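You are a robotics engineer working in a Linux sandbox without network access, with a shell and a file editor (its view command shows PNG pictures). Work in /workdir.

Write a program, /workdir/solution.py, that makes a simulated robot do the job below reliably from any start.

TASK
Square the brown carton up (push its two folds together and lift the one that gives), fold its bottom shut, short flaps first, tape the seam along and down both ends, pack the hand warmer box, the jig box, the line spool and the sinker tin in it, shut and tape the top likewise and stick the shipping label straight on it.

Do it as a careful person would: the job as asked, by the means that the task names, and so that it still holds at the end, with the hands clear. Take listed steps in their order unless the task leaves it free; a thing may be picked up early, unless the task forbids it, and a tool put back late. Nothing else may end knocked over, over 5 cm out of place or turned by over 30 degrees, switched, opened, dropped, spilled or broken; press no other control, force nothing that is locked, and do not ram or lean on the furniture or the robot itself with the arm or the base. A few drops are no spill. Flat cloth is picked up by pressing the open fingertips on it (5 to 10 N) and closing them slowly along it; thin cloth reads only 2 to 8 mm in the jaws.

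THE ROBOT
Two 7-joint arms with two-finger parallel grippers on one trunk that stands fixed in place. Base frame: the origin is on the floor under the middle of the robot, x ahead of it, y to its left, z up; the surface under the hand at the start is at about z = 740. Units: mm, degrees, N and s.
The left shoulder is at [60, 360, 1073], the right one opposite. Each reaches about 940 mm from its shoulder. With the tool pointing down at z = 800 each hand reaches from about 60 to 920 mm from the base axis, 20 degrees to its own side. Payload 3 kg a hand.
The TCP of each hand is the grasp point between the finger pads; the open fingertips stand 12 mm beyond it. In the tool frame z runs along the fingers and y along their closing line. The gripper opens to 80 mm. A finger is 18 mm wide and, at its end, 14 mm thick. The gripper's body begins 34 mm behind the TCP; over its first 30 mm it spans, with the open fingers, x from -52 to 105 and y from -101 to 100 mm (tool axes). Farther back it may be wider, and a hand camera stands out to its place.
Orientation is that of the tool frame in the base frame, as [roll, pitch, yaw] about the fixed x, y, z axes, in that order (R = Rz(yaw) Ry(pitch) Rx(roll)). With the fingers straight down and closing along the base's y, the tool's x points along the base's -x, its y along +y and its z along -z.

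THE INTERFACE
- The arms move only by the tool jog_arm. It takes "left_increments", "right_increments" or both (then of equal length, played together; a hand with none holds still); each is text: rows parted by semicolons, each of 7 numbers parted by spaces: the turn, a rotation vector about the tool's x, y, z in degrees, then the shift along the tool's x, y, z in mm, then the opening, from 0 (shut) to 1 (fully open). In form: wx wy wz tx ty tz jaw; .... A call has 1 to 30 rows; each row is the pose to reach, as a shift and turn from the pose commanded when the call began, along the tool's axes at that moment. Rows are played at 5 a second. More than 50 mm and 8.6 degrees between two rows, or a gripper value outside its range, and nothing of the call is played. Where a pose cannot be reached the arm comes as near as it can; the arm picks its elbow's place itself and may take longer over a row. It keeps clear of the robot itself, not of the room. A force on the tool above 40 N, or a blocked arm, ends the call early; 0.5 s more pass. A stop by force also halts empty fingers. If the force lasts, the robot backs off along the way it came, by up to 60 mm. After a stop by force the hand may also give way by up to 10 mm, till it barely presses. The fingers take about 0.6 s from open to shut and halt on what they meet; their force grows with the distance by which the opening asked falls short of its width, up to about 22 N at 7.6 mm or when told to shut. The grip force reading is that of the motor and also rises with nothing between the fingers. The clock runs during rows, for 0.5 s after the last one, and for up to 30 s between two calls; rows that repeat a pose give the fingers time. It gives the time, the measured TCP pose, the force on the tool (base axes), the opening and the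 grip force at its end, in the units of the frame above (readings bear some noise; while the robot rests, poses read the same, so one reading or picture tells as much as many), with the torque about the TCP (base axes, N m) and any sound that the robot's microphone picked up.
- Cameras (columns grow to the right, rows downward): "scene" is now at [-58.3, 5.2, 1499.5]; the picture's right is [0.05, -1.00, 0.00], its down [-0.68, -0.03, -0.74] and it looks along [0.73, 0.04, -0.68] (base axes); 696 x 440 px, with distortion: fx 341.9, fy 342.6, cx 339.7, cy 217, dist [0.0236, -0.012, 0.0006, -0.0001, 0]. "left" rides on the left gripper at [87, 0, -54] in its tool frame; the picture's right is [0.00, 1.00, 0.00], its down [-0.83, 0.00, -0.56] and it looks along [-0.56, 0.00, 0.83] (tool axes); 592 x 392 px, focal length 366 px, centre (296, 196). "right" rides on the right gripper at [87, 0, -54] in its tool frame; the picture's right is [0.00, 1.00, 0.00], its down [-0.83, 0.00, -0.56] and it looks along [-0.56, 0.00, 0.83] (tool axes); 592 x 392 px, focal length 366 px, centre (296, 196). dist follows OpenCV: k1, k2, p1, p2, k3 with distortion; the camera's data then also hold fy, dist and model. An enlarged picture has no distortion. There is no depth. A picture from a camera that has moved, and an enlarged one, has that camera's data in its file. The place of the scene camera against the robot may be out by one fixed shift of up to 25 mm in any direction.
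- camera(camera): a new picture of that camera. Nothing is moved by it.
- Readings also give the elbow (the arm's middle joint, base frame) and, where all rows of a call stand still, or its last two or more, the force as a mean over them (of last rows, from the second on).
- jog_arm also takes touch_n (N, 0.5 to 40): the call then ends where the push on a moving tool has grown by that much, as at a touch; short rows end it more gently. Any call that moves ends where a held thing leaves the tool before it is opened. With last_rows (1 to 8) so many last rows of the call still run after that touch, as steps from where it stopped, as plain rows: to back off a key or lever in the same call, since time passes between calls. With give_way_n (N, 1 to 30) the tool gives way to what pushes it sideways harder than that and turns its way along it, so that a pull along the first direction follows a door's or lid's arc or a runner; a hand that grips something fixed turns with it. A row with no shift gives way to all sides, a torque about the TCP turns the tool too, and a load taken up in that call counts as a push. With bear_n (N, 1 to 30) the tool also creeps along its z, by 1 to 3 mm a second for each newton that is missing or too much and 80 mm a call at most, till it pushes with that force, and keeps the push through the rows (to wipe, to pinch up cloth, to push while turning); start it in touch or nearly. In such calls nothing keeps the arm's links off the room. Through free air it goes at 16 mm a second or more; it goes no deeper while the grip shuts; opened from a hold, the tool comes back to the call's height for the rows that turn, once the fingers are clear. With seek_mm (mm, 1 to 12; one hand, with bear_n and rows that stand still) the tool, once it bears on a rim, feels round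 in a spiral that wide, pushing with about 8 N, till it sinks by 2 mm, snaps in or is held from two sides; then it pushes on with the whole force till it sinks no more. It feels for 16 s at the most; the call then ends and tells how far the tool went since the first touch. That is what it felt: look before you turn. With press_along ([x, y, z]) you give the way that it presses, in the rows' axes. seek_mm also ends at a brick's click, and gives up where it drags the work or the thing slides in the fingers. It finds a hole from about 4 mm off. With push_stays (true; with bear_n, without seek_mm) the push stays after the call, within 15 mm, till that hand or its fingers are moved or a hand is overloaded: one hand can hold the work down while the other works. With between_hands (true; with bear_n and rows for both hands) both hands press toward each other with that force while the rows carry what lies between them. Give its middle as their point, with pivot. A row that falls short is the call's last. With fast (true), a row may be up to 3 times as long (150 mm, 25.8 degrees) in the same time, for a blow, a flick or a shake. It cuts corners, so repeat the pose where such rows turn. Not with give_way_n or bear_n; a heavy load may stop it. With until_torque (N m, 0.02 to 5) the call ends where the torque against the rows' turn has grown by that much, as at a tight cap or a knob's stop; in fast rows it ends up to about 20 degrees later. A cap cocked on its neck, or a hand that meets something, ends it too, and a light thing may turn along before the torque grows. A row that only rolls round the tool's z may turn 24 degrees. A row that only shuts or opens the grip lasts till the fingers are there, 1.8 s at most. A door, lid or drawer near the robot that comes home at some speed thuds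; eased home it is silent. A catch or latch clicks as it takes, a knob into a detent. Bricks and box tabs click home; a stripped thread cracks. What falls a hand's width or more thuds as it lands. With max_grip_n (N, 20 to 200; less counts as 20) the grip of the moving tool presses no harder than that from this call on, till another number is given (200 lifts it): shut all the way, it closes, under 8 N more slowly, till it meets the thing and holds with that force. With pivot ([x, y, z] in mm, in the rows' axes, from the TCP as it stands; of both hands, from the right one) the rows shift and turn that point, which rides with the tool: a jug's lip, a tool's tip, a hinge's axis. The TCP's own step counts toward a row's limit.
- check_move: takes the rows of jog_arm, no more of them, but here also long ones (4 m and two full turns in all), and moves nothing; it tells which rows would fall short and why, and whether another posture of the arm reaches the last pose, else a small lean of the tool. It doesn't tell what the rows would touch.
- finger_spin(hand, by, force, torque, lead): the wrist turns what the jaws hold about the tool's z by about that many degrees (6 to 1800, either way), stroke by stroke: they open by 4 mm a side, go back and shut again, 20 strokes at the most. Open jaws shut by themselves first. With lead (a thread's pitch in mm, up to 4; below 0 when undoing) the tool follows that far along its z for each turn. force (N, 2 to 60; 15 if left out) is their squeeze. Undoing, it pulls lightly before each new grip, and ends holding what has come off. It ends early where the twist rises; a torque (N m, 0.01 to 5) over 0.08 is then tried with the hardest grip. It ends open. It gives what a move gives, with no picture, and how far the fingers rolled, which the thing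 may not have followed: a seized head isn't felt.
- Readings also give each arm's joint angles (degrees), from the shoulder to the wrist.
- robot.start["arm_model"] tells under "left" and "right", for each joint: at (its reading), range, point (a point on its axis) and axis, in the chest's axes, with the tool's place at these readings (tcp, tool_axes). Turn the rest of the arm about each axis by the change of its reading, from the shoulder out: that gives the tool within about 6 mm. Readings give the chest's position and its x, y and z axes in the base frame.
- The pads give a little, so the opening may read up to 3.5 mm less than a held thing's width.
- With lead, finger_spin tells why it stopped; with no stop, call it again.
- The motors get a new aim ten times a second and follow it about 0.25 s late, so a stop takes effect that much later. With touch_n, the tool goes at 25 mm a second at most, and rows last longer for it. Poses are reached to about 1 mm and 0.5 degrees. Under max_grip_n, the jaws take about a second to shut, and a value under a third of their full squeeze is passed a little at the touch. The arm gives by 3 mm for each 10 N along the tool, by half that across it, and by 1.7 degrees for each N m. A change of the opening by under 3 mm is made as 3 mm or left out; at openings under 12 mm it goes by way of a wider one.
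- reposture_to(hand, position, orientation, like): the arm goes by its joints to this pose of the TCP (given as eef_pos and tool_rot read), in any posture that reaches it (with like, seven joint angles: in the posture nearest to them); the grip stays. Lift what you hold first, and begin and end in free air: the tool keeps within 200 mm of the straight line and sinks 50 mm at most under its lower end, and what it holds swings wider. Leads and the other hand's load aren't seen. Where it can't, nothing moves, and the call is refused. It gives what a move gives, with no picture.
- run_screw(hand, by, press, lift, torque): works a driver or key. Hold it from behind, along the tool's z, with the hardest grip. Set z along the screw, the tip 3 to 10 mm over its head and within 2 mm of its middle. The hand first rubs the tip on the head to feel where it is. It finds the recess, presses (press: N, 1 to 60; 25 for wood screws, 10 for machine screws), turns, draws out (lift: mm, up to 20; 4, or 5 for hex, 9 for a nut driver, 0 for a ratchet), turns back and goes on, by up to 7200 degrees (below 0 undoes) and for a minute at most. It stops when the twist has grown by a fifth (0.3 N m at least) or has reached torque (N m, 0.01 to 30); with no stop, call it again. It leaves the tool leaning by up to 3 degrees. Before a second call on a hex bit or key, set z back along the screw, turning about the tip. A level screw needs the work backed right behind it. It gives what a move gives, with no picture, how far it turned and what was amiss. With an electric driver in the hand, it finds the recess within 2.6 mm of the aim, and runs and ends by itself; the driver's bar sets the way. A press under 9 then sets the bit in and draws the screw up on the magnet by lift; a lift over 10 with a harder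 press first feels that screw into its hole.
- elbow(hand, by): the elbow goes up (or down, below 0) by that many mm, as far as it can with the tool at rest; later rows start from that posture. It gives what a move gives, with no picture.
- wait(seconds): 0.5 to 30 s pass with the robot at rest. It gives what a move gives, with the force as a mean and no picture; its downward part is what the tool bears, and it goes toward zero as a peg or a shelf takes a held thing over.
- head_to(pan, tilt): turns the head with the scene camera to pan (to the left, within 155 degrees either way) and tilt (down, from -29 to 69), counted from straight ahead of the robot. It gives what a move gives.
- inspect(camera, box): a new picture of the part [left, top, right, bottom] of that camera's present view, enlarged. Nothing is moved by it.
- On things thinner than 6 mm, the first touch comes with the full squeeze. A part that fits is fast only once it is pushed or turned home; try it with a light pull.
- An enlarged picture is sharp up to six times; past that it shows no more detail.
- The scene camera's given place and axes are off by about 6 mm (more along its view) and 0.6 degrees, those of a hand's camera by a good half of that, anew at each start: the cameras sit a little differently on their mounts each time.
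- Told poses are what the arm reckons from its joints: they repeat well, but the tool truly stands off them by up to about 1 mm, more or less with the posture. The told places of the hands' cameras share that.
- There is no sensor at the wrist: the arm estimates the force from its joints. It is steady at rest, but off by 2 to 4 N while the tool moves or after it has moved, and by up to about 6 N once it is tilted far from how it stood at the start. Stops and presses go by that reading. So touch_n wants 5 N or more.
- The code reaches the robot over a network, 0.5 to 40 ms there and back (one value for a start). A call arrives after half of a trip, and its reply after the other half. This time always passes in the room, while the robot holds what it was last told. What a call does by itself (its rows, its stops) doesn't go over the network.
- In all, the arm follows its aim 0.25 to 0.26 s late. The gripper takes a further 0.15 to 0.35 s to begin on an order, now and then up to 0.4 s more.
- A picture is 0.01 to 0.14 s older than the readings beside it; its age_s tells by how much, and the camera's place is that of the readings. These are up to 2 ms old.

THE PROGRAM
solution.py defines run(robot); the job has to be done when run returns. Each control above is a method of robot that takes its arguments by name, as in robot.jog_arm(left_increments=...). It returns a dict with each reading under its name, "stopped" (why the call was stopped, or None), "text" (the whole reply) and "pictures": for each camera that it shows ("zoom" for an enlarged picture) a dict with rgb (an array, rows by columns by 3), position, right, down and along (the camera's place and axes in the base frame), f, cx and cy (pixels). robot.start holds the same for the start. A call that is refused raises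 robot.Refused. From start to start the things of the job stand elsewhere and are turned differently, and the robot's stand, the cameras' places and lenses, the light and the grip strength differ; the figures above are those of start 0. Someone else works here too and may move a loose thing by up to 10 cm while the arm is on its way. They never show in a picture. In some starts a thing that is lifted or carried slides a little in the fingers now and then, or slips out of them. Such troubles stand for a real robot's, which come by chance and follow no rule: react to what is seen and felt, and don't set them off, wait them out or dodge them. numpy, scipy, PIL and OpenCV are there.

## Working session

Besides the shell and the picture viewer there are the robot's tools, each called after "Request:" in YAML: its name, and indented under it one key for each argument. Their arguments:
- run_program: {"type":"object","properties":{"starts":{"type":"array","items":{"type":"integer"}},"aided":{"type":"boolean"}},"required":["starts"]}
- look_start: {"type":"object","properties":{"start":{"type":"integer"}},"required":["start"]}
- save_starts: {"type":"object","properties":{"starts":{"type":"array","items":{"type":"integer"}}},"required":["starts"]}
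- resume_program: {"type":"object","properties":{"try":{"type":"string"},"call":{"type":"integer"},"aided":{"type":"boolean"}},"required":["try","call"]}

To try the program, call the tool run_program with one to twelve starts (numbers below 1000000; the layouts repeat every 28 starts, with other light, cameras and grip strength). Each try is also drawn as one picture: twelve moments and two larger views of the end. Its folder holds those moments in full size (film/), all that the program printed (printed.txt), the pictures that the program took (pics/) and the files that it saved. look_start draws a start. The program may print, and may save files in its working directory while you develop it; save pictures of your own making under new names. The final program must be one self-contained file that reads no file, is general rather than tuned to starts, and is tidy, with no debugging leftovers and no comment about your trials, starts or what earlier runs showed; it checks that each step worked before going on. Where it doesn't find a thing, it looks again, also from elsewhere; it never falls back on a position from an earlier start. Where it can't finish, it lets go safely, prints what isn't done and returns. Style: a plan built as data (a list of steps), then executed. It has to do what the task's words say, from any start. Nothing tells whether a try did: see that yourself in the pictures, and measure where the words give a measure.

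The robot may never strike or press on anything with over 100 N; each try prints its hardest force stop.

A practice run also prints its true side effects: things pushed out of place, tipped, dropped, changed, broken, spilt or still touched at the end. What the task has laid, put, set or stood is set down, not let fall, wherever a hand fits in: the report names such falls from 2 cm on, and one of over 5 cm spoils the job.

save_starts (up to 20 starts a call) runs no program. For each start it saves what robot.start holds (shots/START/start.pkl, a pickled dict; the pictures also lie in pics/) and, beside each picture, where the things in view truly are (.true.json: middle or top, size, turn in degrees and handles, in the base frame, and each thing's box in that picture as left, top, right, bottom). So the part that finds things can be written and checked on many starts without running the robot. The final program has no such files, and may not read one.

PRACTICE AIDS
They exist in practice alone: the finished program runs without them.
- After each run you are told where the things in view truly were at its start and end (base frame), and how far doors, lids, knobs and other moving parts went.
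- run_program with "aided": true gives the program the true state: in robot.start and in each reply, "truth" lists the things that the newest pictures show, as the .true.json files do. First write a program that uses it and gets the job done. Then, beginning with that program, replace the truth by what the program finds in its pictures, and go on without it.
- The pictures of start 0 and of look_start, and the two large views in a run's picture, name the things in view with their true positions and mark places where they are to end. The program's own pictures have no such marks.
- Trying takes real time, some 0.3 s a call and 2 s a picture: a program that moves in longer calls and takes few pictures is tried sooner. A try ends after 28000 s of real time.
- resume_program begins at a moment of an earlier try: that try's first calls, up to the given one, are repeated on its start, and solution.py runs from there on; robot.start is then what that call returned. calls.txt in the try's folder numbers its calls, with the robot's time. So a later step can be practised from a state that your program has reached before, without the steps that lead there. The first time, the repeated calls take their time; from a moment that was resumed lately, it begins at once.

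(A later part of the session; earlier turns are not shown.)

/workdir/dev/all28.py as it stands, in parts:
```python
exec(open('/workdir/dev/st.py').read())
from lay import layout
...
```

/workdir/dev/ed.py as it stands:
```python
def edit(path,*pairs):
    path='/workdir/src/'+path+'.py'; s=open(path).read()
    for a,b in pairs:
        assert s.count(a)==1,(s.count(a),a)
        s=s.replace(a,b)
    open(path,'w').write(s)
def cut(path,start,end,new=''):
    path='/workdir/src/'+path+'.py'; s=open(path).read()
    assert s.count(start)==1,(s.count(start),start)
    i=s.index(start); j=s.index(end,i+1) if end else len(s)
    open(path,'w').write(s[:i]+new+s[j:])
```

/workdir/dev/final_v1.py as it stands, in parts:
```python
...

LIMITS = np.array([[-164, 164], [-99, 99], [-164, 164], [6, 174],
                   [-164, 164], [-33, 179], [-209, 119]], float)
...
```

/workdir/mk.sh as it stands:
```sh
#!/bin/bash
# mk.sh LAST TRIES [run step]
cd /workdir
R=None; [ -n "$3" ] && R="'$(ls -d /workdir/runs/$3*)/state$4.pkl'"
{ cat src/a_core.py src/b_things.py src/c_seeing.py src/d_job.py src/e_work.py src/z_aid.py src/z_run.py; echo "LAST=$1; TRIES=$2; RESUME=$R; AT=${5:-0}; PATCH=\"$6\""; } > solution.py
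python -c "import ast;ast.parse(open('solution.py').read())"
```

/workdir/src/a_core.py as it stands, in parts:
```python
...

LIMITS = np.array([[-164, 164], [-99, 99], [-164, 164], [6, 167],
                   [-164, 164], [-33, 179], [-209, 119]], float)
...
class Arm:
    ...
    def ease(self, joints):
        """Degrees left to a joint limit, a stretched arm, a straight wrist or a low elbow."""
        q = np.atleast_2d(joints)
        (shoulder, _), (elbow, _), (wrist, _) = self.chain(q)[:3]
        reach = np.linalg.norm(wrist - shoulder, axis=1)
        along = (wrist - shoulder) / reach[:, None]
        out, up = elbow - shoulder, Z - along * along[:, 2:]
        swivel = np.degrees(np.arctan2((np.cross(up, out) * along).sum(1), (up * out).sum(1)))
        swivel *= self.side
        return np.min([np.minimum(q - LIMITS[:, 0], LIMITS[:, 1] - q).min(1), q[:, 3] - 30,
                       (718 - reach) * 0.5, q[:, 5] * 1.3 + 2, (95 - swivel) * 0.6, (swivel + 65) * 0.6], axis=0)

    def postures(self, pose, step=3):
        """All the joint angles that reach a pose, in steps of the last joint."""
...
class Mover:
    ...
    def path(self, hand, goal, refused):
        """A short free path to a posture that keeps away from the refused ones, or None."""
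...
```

```bash
cd /workdir && cat > /tmp/e2.py <<'E'
import sys; sys.path.insert(0,'/workdir/dev')
from ed import *
edit('a_core',("[-164, 164], [6, 167],","[-164, 164], [6, 174],"),
('''"""Degrees left to a joint limit, a stretched arm, a straight wrist or a low elbow."""''','''"""Degrees left to a joint limit, a stretched or folded arm, a straight wrist or a low elbow."""'''),
("""        return np.min([np.minimum(q - LIMITS[:, 0], LIMITS[:, 1] - q).min(1), q[:, 3] - 30,
                       (718 - reach) * 0.5, q[:, 5] * 1.3 + 2, (95 - swivel) * 0.6, (swivel + 65) * 0.6], axis=0)
""","""        return np.min([np.minimum(q - LIMITS[:, 0], LIMITS[:, 1] - q).min(1),
                       q[:, 3] - 30, (718 - reach) * 0.5, (167 - q[:, 3]) * 3, q[:, 5] * 1.3 + 2,
                       (95 - swivel) * 0.6, (swivel + 65) * 0.6], axis=0)
"""))
E
python /tmp/e2.py && ./mk.sh 99 8 && OMP_NUM_THREADS=1 python dev/all28.py "range(28)" > /tmp/all_after.txt 2>&1; diff <(sed 's/ [0-9]*s$//' /tmp/all_before.txt) <(sed 's/ [0-9]*s$//' /tmp/all_after.txt); cat src/d_job.py
```

```text
9c9
<  8 c[ 650. -275.] f[822. -91.] site 590,-60,118 m12 sq [-60.  20.] 0 st 8 0 ly 22 0 sl 11 label 590,80,90 l1
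---
>  8 c[ 650. -275.] f[822. -91.] site 590,-60,118 m12 sq [-60.  40.] 0 st 8 0 ly 22 0 sl 11 label 590,80,90 l1
15c15
< 14 c[ 699. -167.] f[744.  98.] site 630,-100,120 m12 sq [-41. -44.] 0 st 16 0 ly 10 0 sl 24 label - l1
---
> 14 c[ 699. -167.] f[744.  98.] site 630,-100,120 m12 sq [-41. -44.] 0 st 16 0 ly 9 0 sl 24 label - l1
18,19c18,19
< 17 c[ 650. -275.] f[849. -87.] site 600,-60,118 m12 sq [-30. -20.] 0 st 7 0 ly 23 0 sl 22 label 600,-200,90 l1
< 18 c[ 577. -214.] f[796. -28.] site 580,-60,118 m11 sq - 0 st 9 0 ly 21 0 sl 13 label 525,90,110 l-1
---
> 17 c[ 650. -275.] f[849. -87.] site 600,-60,118 m12 sq [-45.  20.] 0 st 8 0 ly 23 0 sl 22 label 600,-200,90 l1
> 18 c[ 577. -214.] f[796. -28.] site 580,-60,118 m11 sq - 0 st 6 0 ly 21 0 sl 13 label 525,90,110 l-1
21c21
< 20 c[ 600. -225.] f[794. -53.] site 580,-80,118 m11 sq [-45.   0.] 0 st 6 0 ly 18 0 sl 14 label 530,6,120 l-1
---
> 20 c[ 600. -225.] f[794. -53.] site 580,-80,118 m11 sq [-45.  20.] 0 st 10 0 ly 18 0 sl 14 label 530,6,120 l-1


# ---------------------------------------------------------------- knowing where things are

class Form(NamedTuple):
    """How the carton is: its middle's height, its corners' angle and its upper flaps' angles."""
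    z: float
    corner: float = 90.0
    long: float = 0.0
    short: float = 0.0


FLAT = Form(LYING, 2.0)
TABLE_MIDDLE = vec(720, -180, TABLE)


class Bench:
    """The things on the table, kept up to date by looking."""

    def __init__(self, robot):
        self.mover = Mover(robot)
        self.eyes = Eyes(self.mover)
        self.table = None
        self.spots, self.tipped = {}, {}
        self.carton, self.form, self.flaps = None, FLAT, np.zeros(4)
        self.expected, self.heading_for, self.extent = FLAT, None, None

    def on_table(self, point):
        """How far a point is from the table's edges."""
        return cv2.pointPolygonTest(self.table, (float(point[0]), float(point[1])), True)

    @staticmethod
    def boxes(name, spot):
        if name in ITEMS:
            return item_boxes(ITEMS[name], spot)
        return {GUN: gun_boxes, FEEDER: feeder_boxes, LABEL: label_boxes}[name](spot)

    def note(self, name, spot):
        self.spots[name], boxes = spot, self.boxes(name, spot)
        if name in self.tipped:
            turn = yawed(spot.yaw) @ self.tipped[name].rest @ yawed(-spot.yaw)
            middle = spot.level(KINDS[name].z).p
            boxes = [Box(spot.p + turn @ (box.centre - middle), turn @ box.R, box.half) for box in boxes]
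        self.mover.obstacles[name] = boxes

    def forget(self, name):
        for known in (self.spots, self.tipped, self.mover.obstacles):
            known.pop(name, None)

    def in_sight(self, name, point, view):
        """Whether a point is on the table, and not behind one of the things that have many colours."""
        ray = np.linspace(point, view.p, 200)
        return self.on_table(point) > 0 and all(
            box.distance(ray).all() for key in {LEAFLET, GUN, CARTON} - {name}
            for box in self.mover.obstacles.get(key, ()))

    def patches(self, name, views):
        """Places that have a thing's colour, the largest of each view first."""
        kind = self.tipped.get(name, KINDS[name])
        return [point for view in views for point in view.blobs(kind.looks.own, kind.z + kind.patches[0, 2], 150)[:20]
                if self.in_sight(name, point, view)]

    def candidates(self, name, views):
        """Places where a thing shows: where it was, or else near a patch of its colour."""
        kind = self.tipped.get(name, KINDS[name])
        if name in self.spots:
            yield fit_kind(views, kind, [self.spots[name]], 0.15)
        if name == LABEL:
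            feeder = self.spots[FEEDER]
            yield fit_kind(views, kind, [Spot(feeder.p - heading(feeder.yaw + turn) * 31, feeder.yaw + turn)
                                         for turn in kind.turns], 0.2)
            return
        for point in self.patches(name, views)[:5]:
            spot = fit_kind(views, kind, kind.guesses(point), 0.2)
            if spot and any(self.in_sight(name, spot.p, view) for view in views):
                yield spot

    def locate(self, name, views):
        """Notes where a thing is; False if the views don't show it."""
        for spot in filter(None, self.candidates(name, views)):
            if name != LABEL or math.dist(spot.p[:2], self.spots[FEEDER].p[:2]) < 50:
                before, period = self.spots.get(name, spot).yaw, self.tipped.get(name, KINDS[name]).turns.stop
                self.note(name, spot._replace(yaw=before + wrap(spot.yaw - before, period)))
                return True
        return False

    def look_from(self, hand, target, yaw, distance, slants=(15, 30, 45)):
        """Takes a hand's camera to where it sees a point, as near to the asked way as the arm allows."""
        poses = [look_pose(target, yaw + turn, distance, slant)
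                 for turn in (0, 25, -25, 50, -50, 80, -80) for slant in slants]
        margins = []
        for pose in poses:
            room = gap_to(placed(self.mover.tool_balls(hand), pose.p, pose.R), self.mover.boxes())
            margins.append(min(self.mover.choose(**{hand: [pose]})[0], room - 25))
            if margins[-1] > 10:
                break
        self.mover.begin(**{hand: [poses[int(np.argmax(margins))]]})
        return self.eyes.whole(hand)

    def outlooks(self):
        """Views of the table from the head, from the hands at its sides, and from the hands above it."""
        self.mover.park(*HANDS)
        yield [self.eyes.zoom("scene", TABLE_MIDDLE, 480)]
        yield [*map(self.eyes.whole, HANDS)]
        for y in (200, 0, -250, -550):
            hand = HANDS[y < -100]
            for x in (760, 560):
                with contextlib.suppress(NoWay):
                    yield [self.look_from(hand, vec(x, y, TABLE), 0, 450)]

    def find(self, name):
        """Searches the table for a thing's colour, and looks closely at what has it."""
        for views in self.outlooks():
            for point in self.patches(name, views)[:2]:
                with contextlib.suppress(NoWay):
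                    if self.examine(name, point):
                        return
        raise Trouble("the %s is nowhere to be seen" % name)

    def examine(self, name, point):
        """Tells from two sides whether a thing is near a point, and how it rests there."""
        views = [self.look_from(HANDS[int(point[1] < -100)], point, yaw, 360, (25, 40)) for yaw in (50, -50)]
        if name == LABEL:
            return self.locate(name, views)
        points = [point] + [near for near in self.patches(name, views) if math.dist(near, point) < 170][:4]
        kinds = rests(name)
        fits = [fit_rigid(views, kind, kind.guesses(*points)) for kind in kinds]
        best = int(np.argmax([found.score * (1.05 if k == 0 else 1) for k, found in enumerate(fits)]))
        if DEV: print('rests',*['%.0f/%.2f/%.2f'%f[1:] for f in fits],end=' ')
        if fits[best].wrong > 0.07 or fits[best].seen < 0.2:
            return False
        self.forget(name)
        if best:
            self.tipped[name] = kinds[best]
        self.note(name, Spot(vec(*fits[best].values[:2], kinds[best].z), wrap(fits[best].values[2])))
        return True

    def glance(self):
        """Notes the things that have been moved since they were last seen."""
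        views = [self.eyes.zoom("scene", TABLE_MIDDLE, 480)]
        for name, spot in list(self.spots.items()):
            if self.locate(name, views) and np.linalg.norm(self.spots[name].p - spot.p) < 8:
                self.note(name, spot)

    def fit_carton(self, views, form, spots, firm=0.0):
        flaps = self.flaps if form == self.form else [form.long, form.short] * 2
        loose = form.z != LYING and form.long < 80
        stiffness = (firm, firm, firm, 5 if form.z == LYING else 200) + (15 if loose else 2000,) * 4
        return fit(views, CARD, lambda values: carton_model(form.z, values),
                   [(*spot.p[:2], spot.yaw, form.corner, *flaps) for spot in spots],
                   (5, 5, 2, 2, 5, 5, 5, 5), 1.5, stiffness)

    def note_carton(self, form, values):
        x, y, yaw, corner, *flaps = values
        self.carton = Spot(vec(x, y, form.z), wrap(yaw - 100, 180) + 100)
        self.form, self.flaps = form._replace(corner=corner), vec(*flaps)
        self.expected = self.form
        self.block_carton(form.z, values)

    def block_carton(self, z, values):
        """Keeps the arms off the carton; between spread flaps they may come down to its rim."""
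        solids = carton_model(z, values)
        self.extent = box_round(np.concatenate(solids), yawed(values[2]))
        flaps = [box_round(flap, frame(flap[2] - flap[0], x=flap[1] - flap[0])) for flap in solids[1::3]]
        walls = box_round(np.concatenate(solids[::3]), yawed(values[2]))
        self.mover.obstacles[CARTON] = [walls, *flaps] if max(values[4:]) < -20 else [self.extent]

    def expect(self, form, spot=None):
        """Tells what the next move is to make of the carton."""
        self.expected, self.heading_for = form, (spot or self.carton).level(form.z)

    def arrive(self):
        """Takes it that the move did so, till the next look."""
        spot, form = self.heading_for, self.expected
        self.block_carton(form.z, (*spot.p[:2], spot.yaw, form.corner, *[form.long, form.short] * 2))

    def see_carton(self):
        """Measures the carton, with the hands out of the way, as it was or as it was to become."""
        self.mover.park(*HANDS)
        spots = [self.heading_for, self.carton]
        views = self.eyes.look((spots[0].p + spots[1].p) / 2 + Z * 30, 260)
        if not self.settle_carton(views, spots):
            views = [self.eyes.zoom("scene", TABLE_MIDDLE, 480), *map(self.eyes.whole, HANDS)]
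            spots = [Spot(point + heading(yaw) * 75 * cosd(self.form.corner), yaw)
                     for point in views[0].blobs(CARD.own, TABLE + 50, 15000) if self.on_table(point) > 0
                     for yaw in range(10, 190, 15)]
            if not (spots and self.settle_carton(views, spots)):
                raise Trouble("the carton isn't as it should be")
        return views

    def settle_carton(self, views, spots):
        """Notes the carton if it shows near one of the spots."""
        found, form = max(((self.fit_carton(views, form, spots), form) for form in {self.form, self.expected}),
                          key=lambda pair: pair[0].score)
        if DEV: self.mover.robot.say('fit %.0f %.2f %.3f'%found[1:])
        if found.wrong > 0.05 or found.seen < 0.5:
            return False
        self.note_carton(form, found.values)
        self.heading_for = self.carton
        return True

    def carton_unmoved(self):
        views = self.eyes.look(self.carton.p + Z * 30, 260)
        x, y, yaw, *_ = self.fit_carton(views, self.form, [self.carton], 30).values
        return math.dist((x, y), self.carton.p[:2]) < 9 and abs(yaw - self.carton.yaw) < 4

    def find_flat_carton(self, views):
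        guesses = [Spot(point + heading(yaw) * 75, yaw) for point in views[0].blobs(CARD.own, TABLE, 20000)
                   if self.on_table(point) > 50 for yaw in (70, 90, 110)]
        found = guesses and self.fit_carton(views, FLAT, guesses)
        if found and found.wrong < 0.05 and found.seen > 0.6:
            self.note_carton(FLAT, found.values)
            self.heading_for = self.carton
        return self.carton is not None

    def survey(self):
        """Finds everything, and learns how the cameras truly sit from seeing it from several sides."""
        mover, eyes = self.mover, self.eyes
        mover.obstacles["unseen"] = [standing_box(TABLE_MIDDLE, 0, 700, 1400, 90),
                                     standing_box(TABLE_MIDDLE + X * 360, 0, 300, 1400, 380)]
        mover.park(*HANDS)
        eyes.turn_head(-6, 44)
        views = [eyes.zoom("scene", TABLE_MIDDLE, 480)]
        self.table, mover.obstacles[LEAFLET] = table_outline(views[0]), leaflet_box(views[0])
        if not (self.find_flat_carton(views) or any(map(self.find_flat_carton, self.outlooks()))):
            raise Trouble("the carton is nowhere to be seen")
        for name in KINDS:
            if not self.locate(name, views):
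                self.find(name)
        del mover.obstacles["unseen"]
        items = np.mean([self.spots[name].p for name in ITEMS], 0)
        flat, gun = self.carton.at(-75).copy(), self.spots[GUN].p
        flat[2] = TABLE
        views += [eyes.zoom("scene", point, 220) for point in (items, flat, gun)]
        for hand, target, yaws in (("left", 0.7 * items + 0.3 * flat, (60, -80)),
                                   ("right", 0.8 * flat + 0.2 * items, (80, -60)), ("right", gun, (0,))):
            views += [self.look_from(hand, target, yaw, 400) for yaw in yaws]
            if hand == "left":
                mover.park(hand)
        eyes.errors.update(camera_errors([(view, *seen) for view in views for seen in self.sightings(view)]))
        for view in views:
            view.correct(eyes.errors[view.camera])
        self.table, mover.obstacles[LEAFLET] = table_outline(views[0]), leaflet_box(views[0])
        self.note_carton(FLAT, self.fit_carton(views, FLAT, [self.carton]).values)
        for name, spot in list(self.spots.items()):
            if not self.locate(name, [view for view in views if view.shows(spot.p, 30)]):
                self.find(name)

    def sightings(self, view):
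        """Names and seeming places of the things that a view shows well."""
        for name, spot in self.spots.items():
            corners = np.vstack([box.corners() for box in self.boxes(name, spot)])
            if name != FEEDER and all(view.shows(corner) for corner in corners):
                seen = fit_kind([view], KINDS[name], [spot])
                if seen:
                    yield name, seen.p
        if np.mean([view.shows(corner) for corner in flat_box(self.carton).corners()]) > 0.7:
            found = self.fit_carton([view], FLAT, [self.carton])
            if found.wrong < 0.05:
                yield CARTON, vec(*found.values[:2], TABLE + 5)
```

Request:
run_program:
  starts: [20,24,9,6,18,8]
  aided: true

```text
start 20: the program ran to its end; ended at 1117 s after 638 calls; force stops 0; side effects: hand warmer box was let fall 2 cm into its place; line spool was let fall 2 cm into its place; sinker tin was let fall 2 cm into its place; picture: runs/079_start20/film.png
truly, at the start (base frame, mm): brown carton middle [600.0, -225.0, 742.0], turned -90.0 degrees; hand warmer box middle [644.0, 13.0, 757.0], turned -117.0 degrees; brown carton inside top [555.0, -225.0, 818.0], turned -90.0 degrees; jig box middle [534.0, 169.0, 753.0], turned 1.0 degrees; line spool middle [480.0, -43.0, 752.0], turned 157.0 degrees; sinker tin middle [630.0, 121.0, 754.0], turned 55.0 degrees; shipping label middle [771.0, -64.0, 815.0], turned -64.0 degrees; brown carton back bottom flap middle [511.0, -375.0, 751.0], turned to 0.0 degrees (shut 90.0, open 0.0); brown carton front bottom flap middle [511.0, -225.0, 742.0], turned to 0.0 degrees (shut 90.0, open 0.0); brown carton left bottom flap middle [515.0, -200.0, 748.0], turned to 0.0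 degrees (shut 90.0, open 0.0); brown carton back wall middle [600.0, -375.0, 751.0], turned to 178.0 degrees (shut 90.0, open 0.0); brown carton left wall middle [600.0, -200.0, 748.0], turned to 2.0 degrees (shut 90.0, open 0.0); brown carton back top flap middle [689.0, -375.0, 751.0], turned to 0.0 degrees (shut 90.0, open 0.0); brown carton front top flap middle [689.0, -225.0, 742.0], turned to 0.0 degrees (shut 90.0, open 0.0); brown carton left top flap middle [685.0, -200.0, 748.0], turned to 0.0 degrees (shut 90.0, open 0.0); label feeder middle [795.0, -53.0, 777.0], turned -64.0 degrees
truly, at the end (base frame, mm): brown carton middle [607.0, 48.0, 792.0], turned -61.0 degrees; shipping label middle [569.0, 21.0, 845.0], turned -151.0 degrees
truly, parts that move: brown carton back bottom flap turns from 90 (shut) to 0 (open) degrees: 0 at the start, -2.9 to 90.3 on the way, 90 at the end; brown carton front bottom flap turns from 90 (shut) to 0 (open) degrees: 0 at the start, 0 to 90.3 on the way, 90 at the end; brown carton left bottom flap turns from 90 (shut) to 0 (open) degrees: 0 at the start, 0 to 142.8 on the way, 89.7 at the end; brown carton back wall turns from 90 (shut) to 0 (open) degrees: 178 at the start, 45 to 178 on the way, 90.6 at the end; brown carton left wall turns from 90 (shut) to 0 (open) degrees: 2 at the start, 2 to 135.1 on the way, 89.4 at the end; brown carton back top flap turns from 90 (shut) to 0 (open) degrees: 0 at the start, -87.6 to 90.3 on the way, 90.1 at the end; brown carton front top flap turns from 90 (shut) to 0 (open) degrees: 0 at the start, -84.9 to 90.3 on the way, 90.3 at the end; brown carton left top flap turns from 90 (shut) to 0 (open) degrees: 0 at the start, -79.8 to 138.5 on the way, 89.9 at the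 end
0@0; 1@31 [580. -80.] 118; 2@31; 3@141; 4@162; 5@182; drift 1 -1.2 0.2 -0.1 0.1 -0.9 -0.4 -0.1 -7.0 -0.2 off -1/47 -3/47 6@195 snap; 7@264; 8@291; 9@312; 10@330; 11@344; 12@375; 13@405; 14@433; 15@463; 16@481; drift 2 -0.0 -0.1 -0.2 0.1 -0.8 -0.4 0.1 -7.0 -0.4 off -2/47 -2/47 17@495 snap; label [ 4.1  0.4  0.1 -8.9] 0.65 0.01 stuck (array([ 1.6, -3. ]), np.float64(-0.0)) 18@565; 19@637;

start 24: the program ran to its end; ended at 1031 s after 583 calls; force stops 0; side effects: hand warmer box was let fall 2 cm into its place; jig box was let fall 2 cm into its place; picture: runs/079_start24/film.png
truly, at the start (base frame, mm): brown carton middle [700.0, -125.0, 742.0], turned -90.0 degrees; hand warmer box middle [691.0, 70.0, 757.0], turned 82.0 degrees; brown carton inside top [655.0, -125.0, 818.0], turned -90.0 degrees; jig box middle [596.0, 176.0, 753.0], turned 173.0 degrees; line spool middle [637.0, 269.0, 752.0], turned -166.0 degrees; sinker tin middle [747.0, 210.0, 754.0], turned -57.0 degrees; shipping label middle [877.0, 53.0, 815.0], turned -110.0 degrees; brown carton back bottom flap middle [611.0, -275.0, 751.0], turned to 0.0 degrees (shut 90.0, open 0.0); brown carton right bottom flap middle [615.0, -300.0, 744.0], turned to -0.0 degrees (shut 90.0, open 0.0); brown carton back wall middle [700.0, -275.0, 751.0], turned to 178.0 degrees (shut 90.0, open 0.0); brown carton front bottom flap middle [611.0, -125.0, 742.0], turned to 0.0 degrees (shut 90.0, open 0.0); brown carton left bottom flap middle [615.0, -100.0, 748.0], turned to 0.0 degrees (shut 90.0, open 0.0); brown carton left wall middle [700.0, -100.0, 748.0], turned to 2.0 degrees (shut 90.0, open 0.0); brown carton back top flap middle [789.0, -275.0, 751.0],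 turned to 0.0 degrees (shut 90.0, open 0.0); brown carton front top flap middle [789.0, -125.0, 742.0], turned to 0.0 degrees (shut 90.0, open 0.0); brown carton left top flap middle [785.0, -100.0, 748.0], turned to 0.0 degrees (shut 90.0, open 0.0)
truly, at the end (base frame, mm): brown carton middle [697.0, -20.0, 792.0], turned -63.0 degrees; shipping label middle [654.0, -39.0, 845.0], turned -153.0 degrees
truly, parts that move: brown carton back bottom flap turns from 90 (shut) to 0 (open) degrees: 0 at the start, -2.9 to 90.3 on the way, 90 at the end; brown carton right bottom flap turns from 90 (shut) to 0 (open) degrees: -0 at the start, -0 to 143.6 on the way, 89.7 at the end; brown carton back wall turns from 90 (shut) to 0 (open) degrees: 178 at the start, 45 to 178 on the way, 90.6 at the end; brown carton front bottom flap turns from 90 (shut) to 0 (open) degrees: 0 at the start, 0 to 90.3 on the way, 90 at the end; brown carton left bottom flap turns from 90 (shut) to 0 (open) degrees: 0 at the start, 0 to 140.3 on the way, 89.7 at the end; brown carton left wall turns from 90 (shut) to 0 (open) degrees: 2 at the start, 2 to 135.1 on the way, 89.4 at the end; brown carton back top flap turns from 90 (shut) to 0 (open) degrees: 0 at the start, -87.4 to 90.3 on the way, 90.1 at the end; brown carton front top flap turns from 90 (shut) to 0 (open) degrees: 0 at the start, -85.3 to 90.3 on the way, 90.3 at the end
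0@0; 1@30 [620. -60.] 120; 2@30; 3@109; 4@130; 5@150; drift 1 0.2 -1.7 -1.5 -0.3 -0.2 -0.5 0.1 -8.8 -0.2 off 0/49 -1/49 6@163 snap; 7@233; 8@260; 9@281; 10@299; 11@313; 12@344; 13@374; 14@403; 15@434; 16@451; drift 1 -0.2 -2.2 -1.8 -0.3 -0.1 -0.4 -0.1 -8.7 -0.3 off -1/47 -1/49 17@464 snap; label [12.5 -1.4  0.2  7.4] 0.75 0.03 stuck (array([-1.8,  3.4]), np.float64(0.1)) 18@536; 19@582;

start 9: the program ran to its end; ended at 1007 s after 577 calls; force stops 0; side effects: hand warmer box was let fall 2 cm into its place; sinker tin was let fall 3 cm into its place; picture: runs/079_start9/film.png
truly, at the start (base frame, mm): brown carton middle [650.0, -175.0, 742.0], turned -90.0 degrees; hand warmer box middle [673.0, 60.0, 757.0], turned -105.0 degrees; brown carton inside top [605.0, -175.0, 818.0], turned -90.0 degrees; jig box middle [550.0, 235.0, 753.0], turned 85.0 degrees; line spool middle [563.0, 113.0, 752.0], turned 64.0 degrees; sinker tin middle [751.0, 188.0, 754.0], turned -66.0 degrees; shipping label middle [809.0, 31.0, 815.0], turned -112.0 degrees; brown carton back bottom flap middle [561.0, -325.0, 751.0], turned to 0.0 degrees (shut 90.0, open 0.0); brown carton back wall middle [650.0, -325.0, 751.0], turned to 178.0 degrees (shut 90.0, open 0.0); brown carton right bottom flap middle [565.0, -350.0, 744.0], turned to -0.0 degrees (shut 90.0, open 0.0); brown carton front bottom flap middle [561.0, -175.0, 742.0], turned to 0.0 degrees (shut 90.0, open 0.0); brown carton left bottom flap middle [565.0, -150.0, 748.0], turned to 0.0 degrees (shut 90.0, open 0.0); brown carton left wall middle [650.0, -150.0, 748.0], turned to 2.0 degrees (shut 90.0, open 0.0); brown carton back top flap middle [739.0, -325.0, 751.0], turned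 to 0.0 degrees (shut 90.0, open 0.0); brown carton front top flap middle [739.0, -175.0, 742.0], turned to 0.0 degrees (shut 90.0, open 0.0); brown carton left top flap middle [735.0, -150.0, 748.0], turned to 0.0 degrees (shut 90.0, open 0.0)
truly, at the end (base frame, mm): brown carton middle [660.0, -23.0, 792.0], turned -64.0 degrees; shipping label middle [619.0, -39.0, 845.0], turned -154.0 degrees
truly, parts that move: brown carton back bottom flap turns from 90 (shut) to 0 (open) degrees: 0 at the start, -2.9 to 90.3 on the way, 90 at the end; brown carton back wall turns from 90 (shut) to 0 (open) degrees: 178 at the start, 45 to 178 on the way, 90.7 at the end; brown carton right bottom flap turns from 90 (shut) to 0 (open) degrees: -0 at the start, -0 to 142.4 on the way, 89.7 at the end; brown carton front bottom flap turns from 90 (shut) to 0 (open) degrees: 0 at the start, 0 to 90.3 on the way, 90 at the end; brown carton left bottom flap turns from 90 (shut) to 0 (open) degrees: 0 at the start, 0 to 144.4 on the way, 89.7 at the end; brown carton left wall turns from 90 (shut) to 0 (open) degrees: 2 at the start, 2 to 135.1 on the way, 89.3 at the end; brown carton back top flap turns from 90 (shut) to 0 (open) degrees: 0 at the start, -87 to 90.3 on the way, 90.1 at the end; brown carton front top flap turns from 90 (shut) to 0 (open) degrees: 0 at the start, -84.9 to 90.3 on the way, 90.3 at the end
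0@0; 1@31 [590. -60.] 118; 2@31; 3@107; 4@128; 5@148; drift 2 1.3 -1.0 -0.0 -0.2 -0.4 -0.7 0.1 -7.4 -0.3 off -2/47 -3/47 6@161 snap; 7@231; 8@258; 9@279; 10@296; 11@310; 12@340; 13@370; 14@398; 15@428; 16@446; drift 0 2.4 -1.3 -0.2 0.1 -0.4 -0.4 -0.3 -7.1 0.2 off -2/48 -2/47 17@459 snap, rip, snap; label [ 6.7 -3.5 -0.2  5. ] 0.65 0.0 stuck (array([1.8, 5.7]), np.float64(0.0)) 18@530; 19@576;

start 6: the program ran to its end; ended at 1030 s after 593 calls; force stops 0; side effects: jig box was let fall 2 cm into its place; sinker tin was let fall 3 cm into its place; picture: runs/079_start6/film.png
truly, at the start (base frame, mm): hand warmer box middle [706.0, 147.0, 757.0], turned -56.0 degrees; brown carton inside top [655.0, -125.0, 818.0], turned -90.0 degrees; jig box middle [605.0, 282.0, 753.0], turned 141.0 degrees; line spool middle [577.0, 178.0, 752.0], turned -171.0 degrees; sinker tin middle [710.0, 272.0, 754.0], turned -8.0 degrees; shipping label middle [851.0, 89.0, 815.0], turned -100.0 degrees; brown carton back bottom flap middle [611.0, -275.0, 751.0], turned to 0.0 degrees (shut 90.0, open 0.0); brown carton front bottom flap middle [611.0, -125.0, 742.0], turned to 0.0 degrees (shut 90.0, open 0.0); brown carton left bottom flap middle [615.0, -100.0, 748.0], turned to 0.0 degrees (shut 90.0, open 0.0); brown carton back wall middle [700.0, -275.0, 751.0], turned to 178.0 degrees (shut 90.0, open 0.0); brown carton left wall middle [700.0, -100.0, 748.0], turned to 2.0 degrees (shut 90.0, open 0.0); brown carton back top flap middle [789.0, -275.0, 751.0], turned to 0.0 degrees (shut 90.0, open 0.0); brown carton left top flap middle [785.0, -100.0, 748.0], turned to 0.0 degrees (shut 90.0, open 0.0); brown carton front top flap middle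 [789.0, -125.0, 742.0], turned to 0.0 degrees (shut 90.0, open 0.0); blue tape gun middle [749.0, -461.0, 769.0], turned 6.0 degrees
truly, at the end (base frame, mm): shipping label middle [647.0, -46.0, 845.0], turned -153.0 degrees
truly, parts that move: brown carton back bottom flap turns from 90 (shut) to 0 (open) degrees: 0 at the start, -2.9 to 90.3 on the way, 90 at the end; brown carton front bottom flap turns from 90 (shut) to 0 (open) degrees: 0 at the start, 0 to 90.3 on the way, 90 at the end; brown carton left bottom flap turns from 90 (shut) to 0 (open) degrees: 0 at the start, 0 to 141.8 on the way, 89.7 at the end; brown carton back wall turns from 90 (shut) to 0 (open) degrees: 178 at the start, 45 to 178 on the way, 90.7 at the end; brown carton left wall turns from 90 (shut) to 0 (open) degrees: 2 at the start, 2 to 135.1 on the way, 89.3 at the end; brown carton back top flap turns from 90 (shut) to 0 (open) degrees: 0 at the start, -87.6 to 90.3 on the way, 90.1 at the end; brown carton left top flap turns from 90 (shut) to 0 (open) degrees: 0 at the start, -79.9 to 138.6 on the way, 90 at the end; brown carton front top flap turns from 90 (shut) to 0 (open) degrees: 0 at the start, -84.8 to 90.3 on the way, 90.3 at the end
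0@0; 1@31 [620. -60.] 120; 2@31; 3@128; 4@149; 5@169; drift 1 0.6 -0.6 -0.3 0.3 -0.5 -0.6 0.1 -6.8 -0.4 off -2/49 -2/48 6@182 snap; 7@249; 8@276; 9@297; 10@315; 11@329; 12@360; 13@389; 14@417; 15@447; 16@464; drift 3 0.5 -1.2 -0.3 0.1 -0.3 -0.4 0.0 -6.9 -0.3 off -2/48 -2/47 17@477 snap; label [ 12.7  -2.1   0.4 -11.1] 0.69 0.0 stuck (array([-2.3,  0.6]), np.float64(-0.7)) 18@545; 19@592;

start 18: the program ran to its end; ended at 431 s after 265 calls; force stops 0; side effects: none; picture: runs/079_start18/film.png
truly, at the start (base frame, mm): brown carton middle [577.0, -214.0, 742.0], turned -88.0 degrees; hand warmer box middle [748.0, 114.0, 757.0], turned -139.0 degrees; brown carton inside top [532.0, -216.0, 818.0], turned -88.0 degrees; jig box middle [548.0, 1.0, 753.0], turned -70.0 degrees; line spool middle [508.0, 196.0, 752.0], turned -27.0 degrees; sinker tin middle [584.0, 105.0, 754.0], turned -165.0 degrees; shipping label middle [770.0, -32.0, 815.0], turned -81.0 degrees; brown carton back wall middle [582.0, -364.0, 751.0], turned to 178.0 degrees (shut 90.0, open 0.0); brown carton back bottom flap middle [494.0, -367.0, 751.0], turned to 0.0 degrees (shut 90.0, open 0.0); brown carton back top flap middle [671.0, -361.0, 751.0], turned to 0.0 degrees (shut 90.0, open 0.0); brown carton left wall middle [576.0, -189.0, 748.0], turned to 2.0 degrees (shut 90.0, open 0.0); brown carton front bottom flap middle [488.0, -218.0, 742.0], turned to 0.0 degrees (shut 90.0, open 0.0); brown carton left bottom flap middle [491.0, -192.0, 748.0], turned to 0.0 degrees (shut 90.0, open 0.0); brown carton front top flap middle [666.0, -211.0, 742.0], turned to 0.0 degrees (shut 90.0, open 0.0); brown carton left top flap middle [661.0, -186.0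, 748.0], turned to 0.0 degrees (shut 90.0, open 0.0); blue tape gun middle [661.0, -571.0, 769.0], turned 15.0 degrees
truly, at the end (base frame, mm): brown carton middle [516.0, -95.0, 866.0], turned -60.0 degrees; hand warmer box middle [748.0, 114.0, 757.0], turned -139.0 degrees; brown carton inside top [582.0, -56.0, 911.0], turned -60.0 degrees; jig box middle [718.0, 240.0, 753.0], turned 0.0 degrees; line spool middle [508.0, 196.0, 752.0], turned -27.0 degrees; sinker tin middle [620.0, 239.0, 754.0], turned -163.0 degrees; shipping label middle [770.0, -32.0, 815.0], turned -81.0 degrees
truly, parts that move: brown carton back wall turns from 90 (shut) to 0 (open) degrees: 178 at the start, 45 to 178 on the way, 91.8 at the end; brown carton back bottom flap turns from 90 (shut) to 0 (open) degrees: 0 at the start, -2.9 to 90.3 on the way, 90.3 at the end; brown carton back top flap turns from 90 (shut) to 0 (open) degrees: 0 at the start, 0 to 2 on the way, 1.3 at the end; brown carton left wall turns from 90 (shut) to 0 (open) degrees: 2 at the start, 2 to 135.1 on the way, 88.2 at the end; brown carton front bottom flap turns from 90 (shut) to 0 (open) degrees: 0 at the start, 0 to 90.3 on the way, 90.3 at the end; brown carton left bottom flap turns from 90 (shut) to 0 (open) degrees: 0 at the start, 0 to 143.5 on the way, 90 at the end; brown carton front top flap turns from 90 (shut) to 0 (open) degrees: 0 at the start, 0 to 1.3 on the way, 0.1 at the end; brown carton left top flap turns from 90 (shut) to 0 (open) degrees: 0 at the start, 0 to 0 on the way, -0 at the end
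0@0; 1@31 [580. -60.] 118; 2@31; 3@88; 4@109; 5@129; drift 0 0.4 -2.9 -2.1 -0.5 -0.6 -0.3 -0.1 -7.7 -0.1 off 0/47 0/47 6@142 snap;   TROUBLE #235 lay it on its side there is no place to lay the carton
  TROUBLE #239 lay it on its side there is no place to lay the carton
  TROUBLE #243 lay it on its side there is no place to lay the carton
  TROUBLE #247 lay it on its side there is no place to lay the carton
  TROUBLE #251 lay it on its side there is no place to lay the carton
  TROUBLE #255 lay it on its side there is no place to lay the carton
  TROUBLE #259 lay it on its side there is no place to lay the carton
  TROUBLE #263 lay it on its side there is no place to lay the carton

start 8: the program ran to its end; ended at 1179 s after 680 calls; force stops 0; side effects: sinker tin was let fall 3 cm into its place; picture: runs/079_start8/film.png
truly, at the start (base frame, mm): brown carton middle [650.0, -275.0, 742.0], turned -90.0 degrees; hand warmer box middle [679.0, -59.0, 757.0], turned 100.0 degrees; brown carton inside top [605.0, -275.0, 818.0], turned -90.0 degrees; jig box middle [522.0, -41.0, 753.0], turned -115.0 degrees; line spool middle [749.0, 35.0, 752.0], turned -80.0 degrees; sinker tin middle [522.0, 67.0, 754.0], turned -108.0 degrees; shipping label middle [796.0, -90.0, 815.0], turned -93.0 degrees; brown carton front bottom flap middle [561.0, -275.0, 742.0], turned to 0.0 degrees (shut 90.0, open 0.0); brown carton back bottom flap middle [561.0, -425.0, 751.0], turned to 0.0 degrees (shut 90.0, open 0.0); brown carton left bottom flap middle [565.0, -250.0, 748.0], turned to 0.0 degrees (shut 90.0, open 0.0); brown carton left wall middle [650.0, -250.0, 748.0], turned to 2.0 degrees (shut 90.0, open 0.0); brown carton back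 wall middle [650.0, -425.0, 751.0], turned to 178.0 degrees (shut 90.0, open 0.0); brown carton left top flap middle [735.0, -250.0, 748.0], turned to 0.0 degrees (shut 90.0, open 0.0); brown carton front top flap middle [739.0, -275.0, 742.0], turned to 0.0 degrees (shut 90.0, open 0.0); brown carton back top flap middle [739.0, -425.0, 751.0], turned to 0.0 degrees (shut 90.0, open 0.0); label feeder middle [822.0, -91.0, 777.0], turned -93.0 degrees
truly, at the end (base frame, mm): brown carton middle [632.0, 178.0, 792.0], turned -110.0 degrees; shipping label middle [585.0, 198.0, 845.0], turned 159.0 degrees; brown carton left top flap middle [582.0, 264.0, 839.0], turned to 89.9 degrees (shut 90.0, open 0.0); brown carton back top flap middle [523.0, 218.0, 843.0], turned to 90.0 degrees (shut 90.0, open 0.0); brown carton front top flap middle [596.0, 192.0, 843.0], turned to 90.2 degrees (shut 90.0, open 0.0); brown carton back wall middle [488.0, 231.0, 792.0], turned to 90.4 degrees (shut 90.0, open 0.0); brown carton left wall middle [595.0, 300.0, 792.0], turned to 89.6 degrees (shut 90.0, open 0.0); brown carton right top flap middle [538.0, 145.0, 839.0], turned to 89.9 degrees (shut 90.0, open 0.0)
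truly, parts that move: brown carton front bottom flap turns from 90 (shut) to 0 (open) degrees: 0 at the start, 0 to 90.3 on the way, 90 at the end; brown carton back bottom flap turns from 90 (shut) to 0 (open) degrees: 0 at the start, -2.9 to 90.3 on the way, 90 at the end; brown carton left bottom flap turns from 90 (shut) to 0 (open) degrees: 0 at the start, 0 to 142.8 on the way, 89.7 at the end; brown carton left wall turns from 90 (shut) to 0 (open) degrees: 2 at the start, 2 to 135.1 on the way, 89.6 at the end; brown carton back wall turns from 90 (shut) to 0 (open) degrees: 178 at the start, 45 to 178 on the way, 90.4 at the end; brown carton left top flap turns from 90 (shut) to 0 (open) degrees: 0 at the start, -79.7 to 138.6 on the way, 89.9 at the end; brown carton front top flap turns from 90 (shut) to 0 (open) degrees: 0 at the start, -85.2 to 90.3 on the way, 90.2 at the end; brown carton back top flap turns from 90 (shut) to 0 (open) degrees: 0 at the start, -86.4 to 90.3 on the way, 90 at the end
0@0; 1@30 [590. -60.] 118; 2@30; 3@143; 4@164; 5@184; drift 2 1.0 0.9 0.1 0.1 -1.0 -0.5 -0.1 -7.2 -0.1 off 2/48 -0/48 6@197 snap; 7@267; 8@294; 9@315; 10@331; 11@345; 12@377; 13@407; 14@435; 15@466; 16@487; drift 0 1.3 -0.6 0.2 -0.1 -0.7 -0.5 0.0 -6.2 -0.2 off 0/47 0/47 17@500 snap; label [ 8.6 -0.1 -0.5  5.7] 0.7 0.0 stuck (array([-1.6,  2.2]), np.float64(0.1)) 18@571; 19@679;
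```

```bash
cd /workdir && cat dev/lg.sh; dev/lg.sh 079_start18 80 245 | grep -v "SEEN\|sat \|fit " | cut -c1-170 | awk 'NR%1==0' | grep -n "STEP\|  C \|TROUBLE" ; cat dev/st.py
```

```text
#!/bin/bash
# lg.sh run from to : compact log
awk -v a=$2 -v b=$3 '/^[0-9]/{n=$1} n>=a&&n<=b' /workdir/runs/$1*/log.txt | grep -v "^# sat \|^[0-9]* t[0-9]* \(rep\|ins\|cam\)\|${4:-^# SEEN}" | sed 's/ q[-0-9,]*//g; s/ t[0-9]* jog//; s/(the readings.*//; s/ | $//' | cut -c1-170
3:#   C 580 -207 92 94 0 -0 -0 -0 err [ 3.7 -2.7] -0.2 in=532,-206,818/-88
4:# STEP 3 stand it bottom up
14:#   C 577 -50 118 92 -1 -0 1 1 err [ 4.5 -1.6] -0.4 in=573,-48,911/-62
15:# STEP 4 fold the short bottom flaps
20:#   C 578 -50 118 92 -1 88 0 88 err [ 4.  -0.2] -0.2 in=574,-50,911/-62
21:# STEP 5 fold the long bottom flaps
25:#   C 579 -49 119 92 54 88 53 86 err [ 4.2 -0.3] -0.5 in=575,-48,911/-61
26:# STEP 6 tape the bottom
63:#   C 582 -49 119 92 90 90 90 90 err [ 3.9 -1. ] -0.4 in=578,-48,911/-61
64:# STEP 7 lay it on its side
72:#   C 586 -58 119 92 90 90 90 90 err [ 4.  -1.2] -0.8 in=582,-56,911/-60
73:# TROUBLE there is no place to lay the carton
74:#   C 586 -58 119 92 90 90 90 90 err [ 4.  -1.3] -0.7 in=582,-56,911/-60
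75:# TROUBLE there is no place to lay the carton
76:#   C 586 -58 119 92 90 90 90 90 err [ 4.  -1.4] -0.8 in=582,-56,911/-60
77:# TROUBLE there is no place to lay the carton
import sys,glob; sys.path.insert(0,'/workdir')
exec(open('/workdir/solution.py').read())
class Fake:
    Refused=Exception
    def __init__(s,start): s.start=start; s.now={}
    def say(s,*a): pass
def load(run,k):
    S=undump(pickle.load(open(glob.glob('/workdir/runs/%s*/state%d.pkl'%(run,k))[0],'rb')))
    st=pickle.load(open('/workdir/shots/6/start.pkl','rb')); st['pictures']=S['pics']
    job=Job(Fake(st)); job.__dict__.update(S['job']); job.mover.obstacles=S['obs']; job.eyes.errors=S['err']
    return job
def pic(f):
    import json; from PIL import Image
    d=json.load(open(f[:-4]+'.json')); d['rgb']=np.array(Image.open(f).convert('RGB')); return d
```

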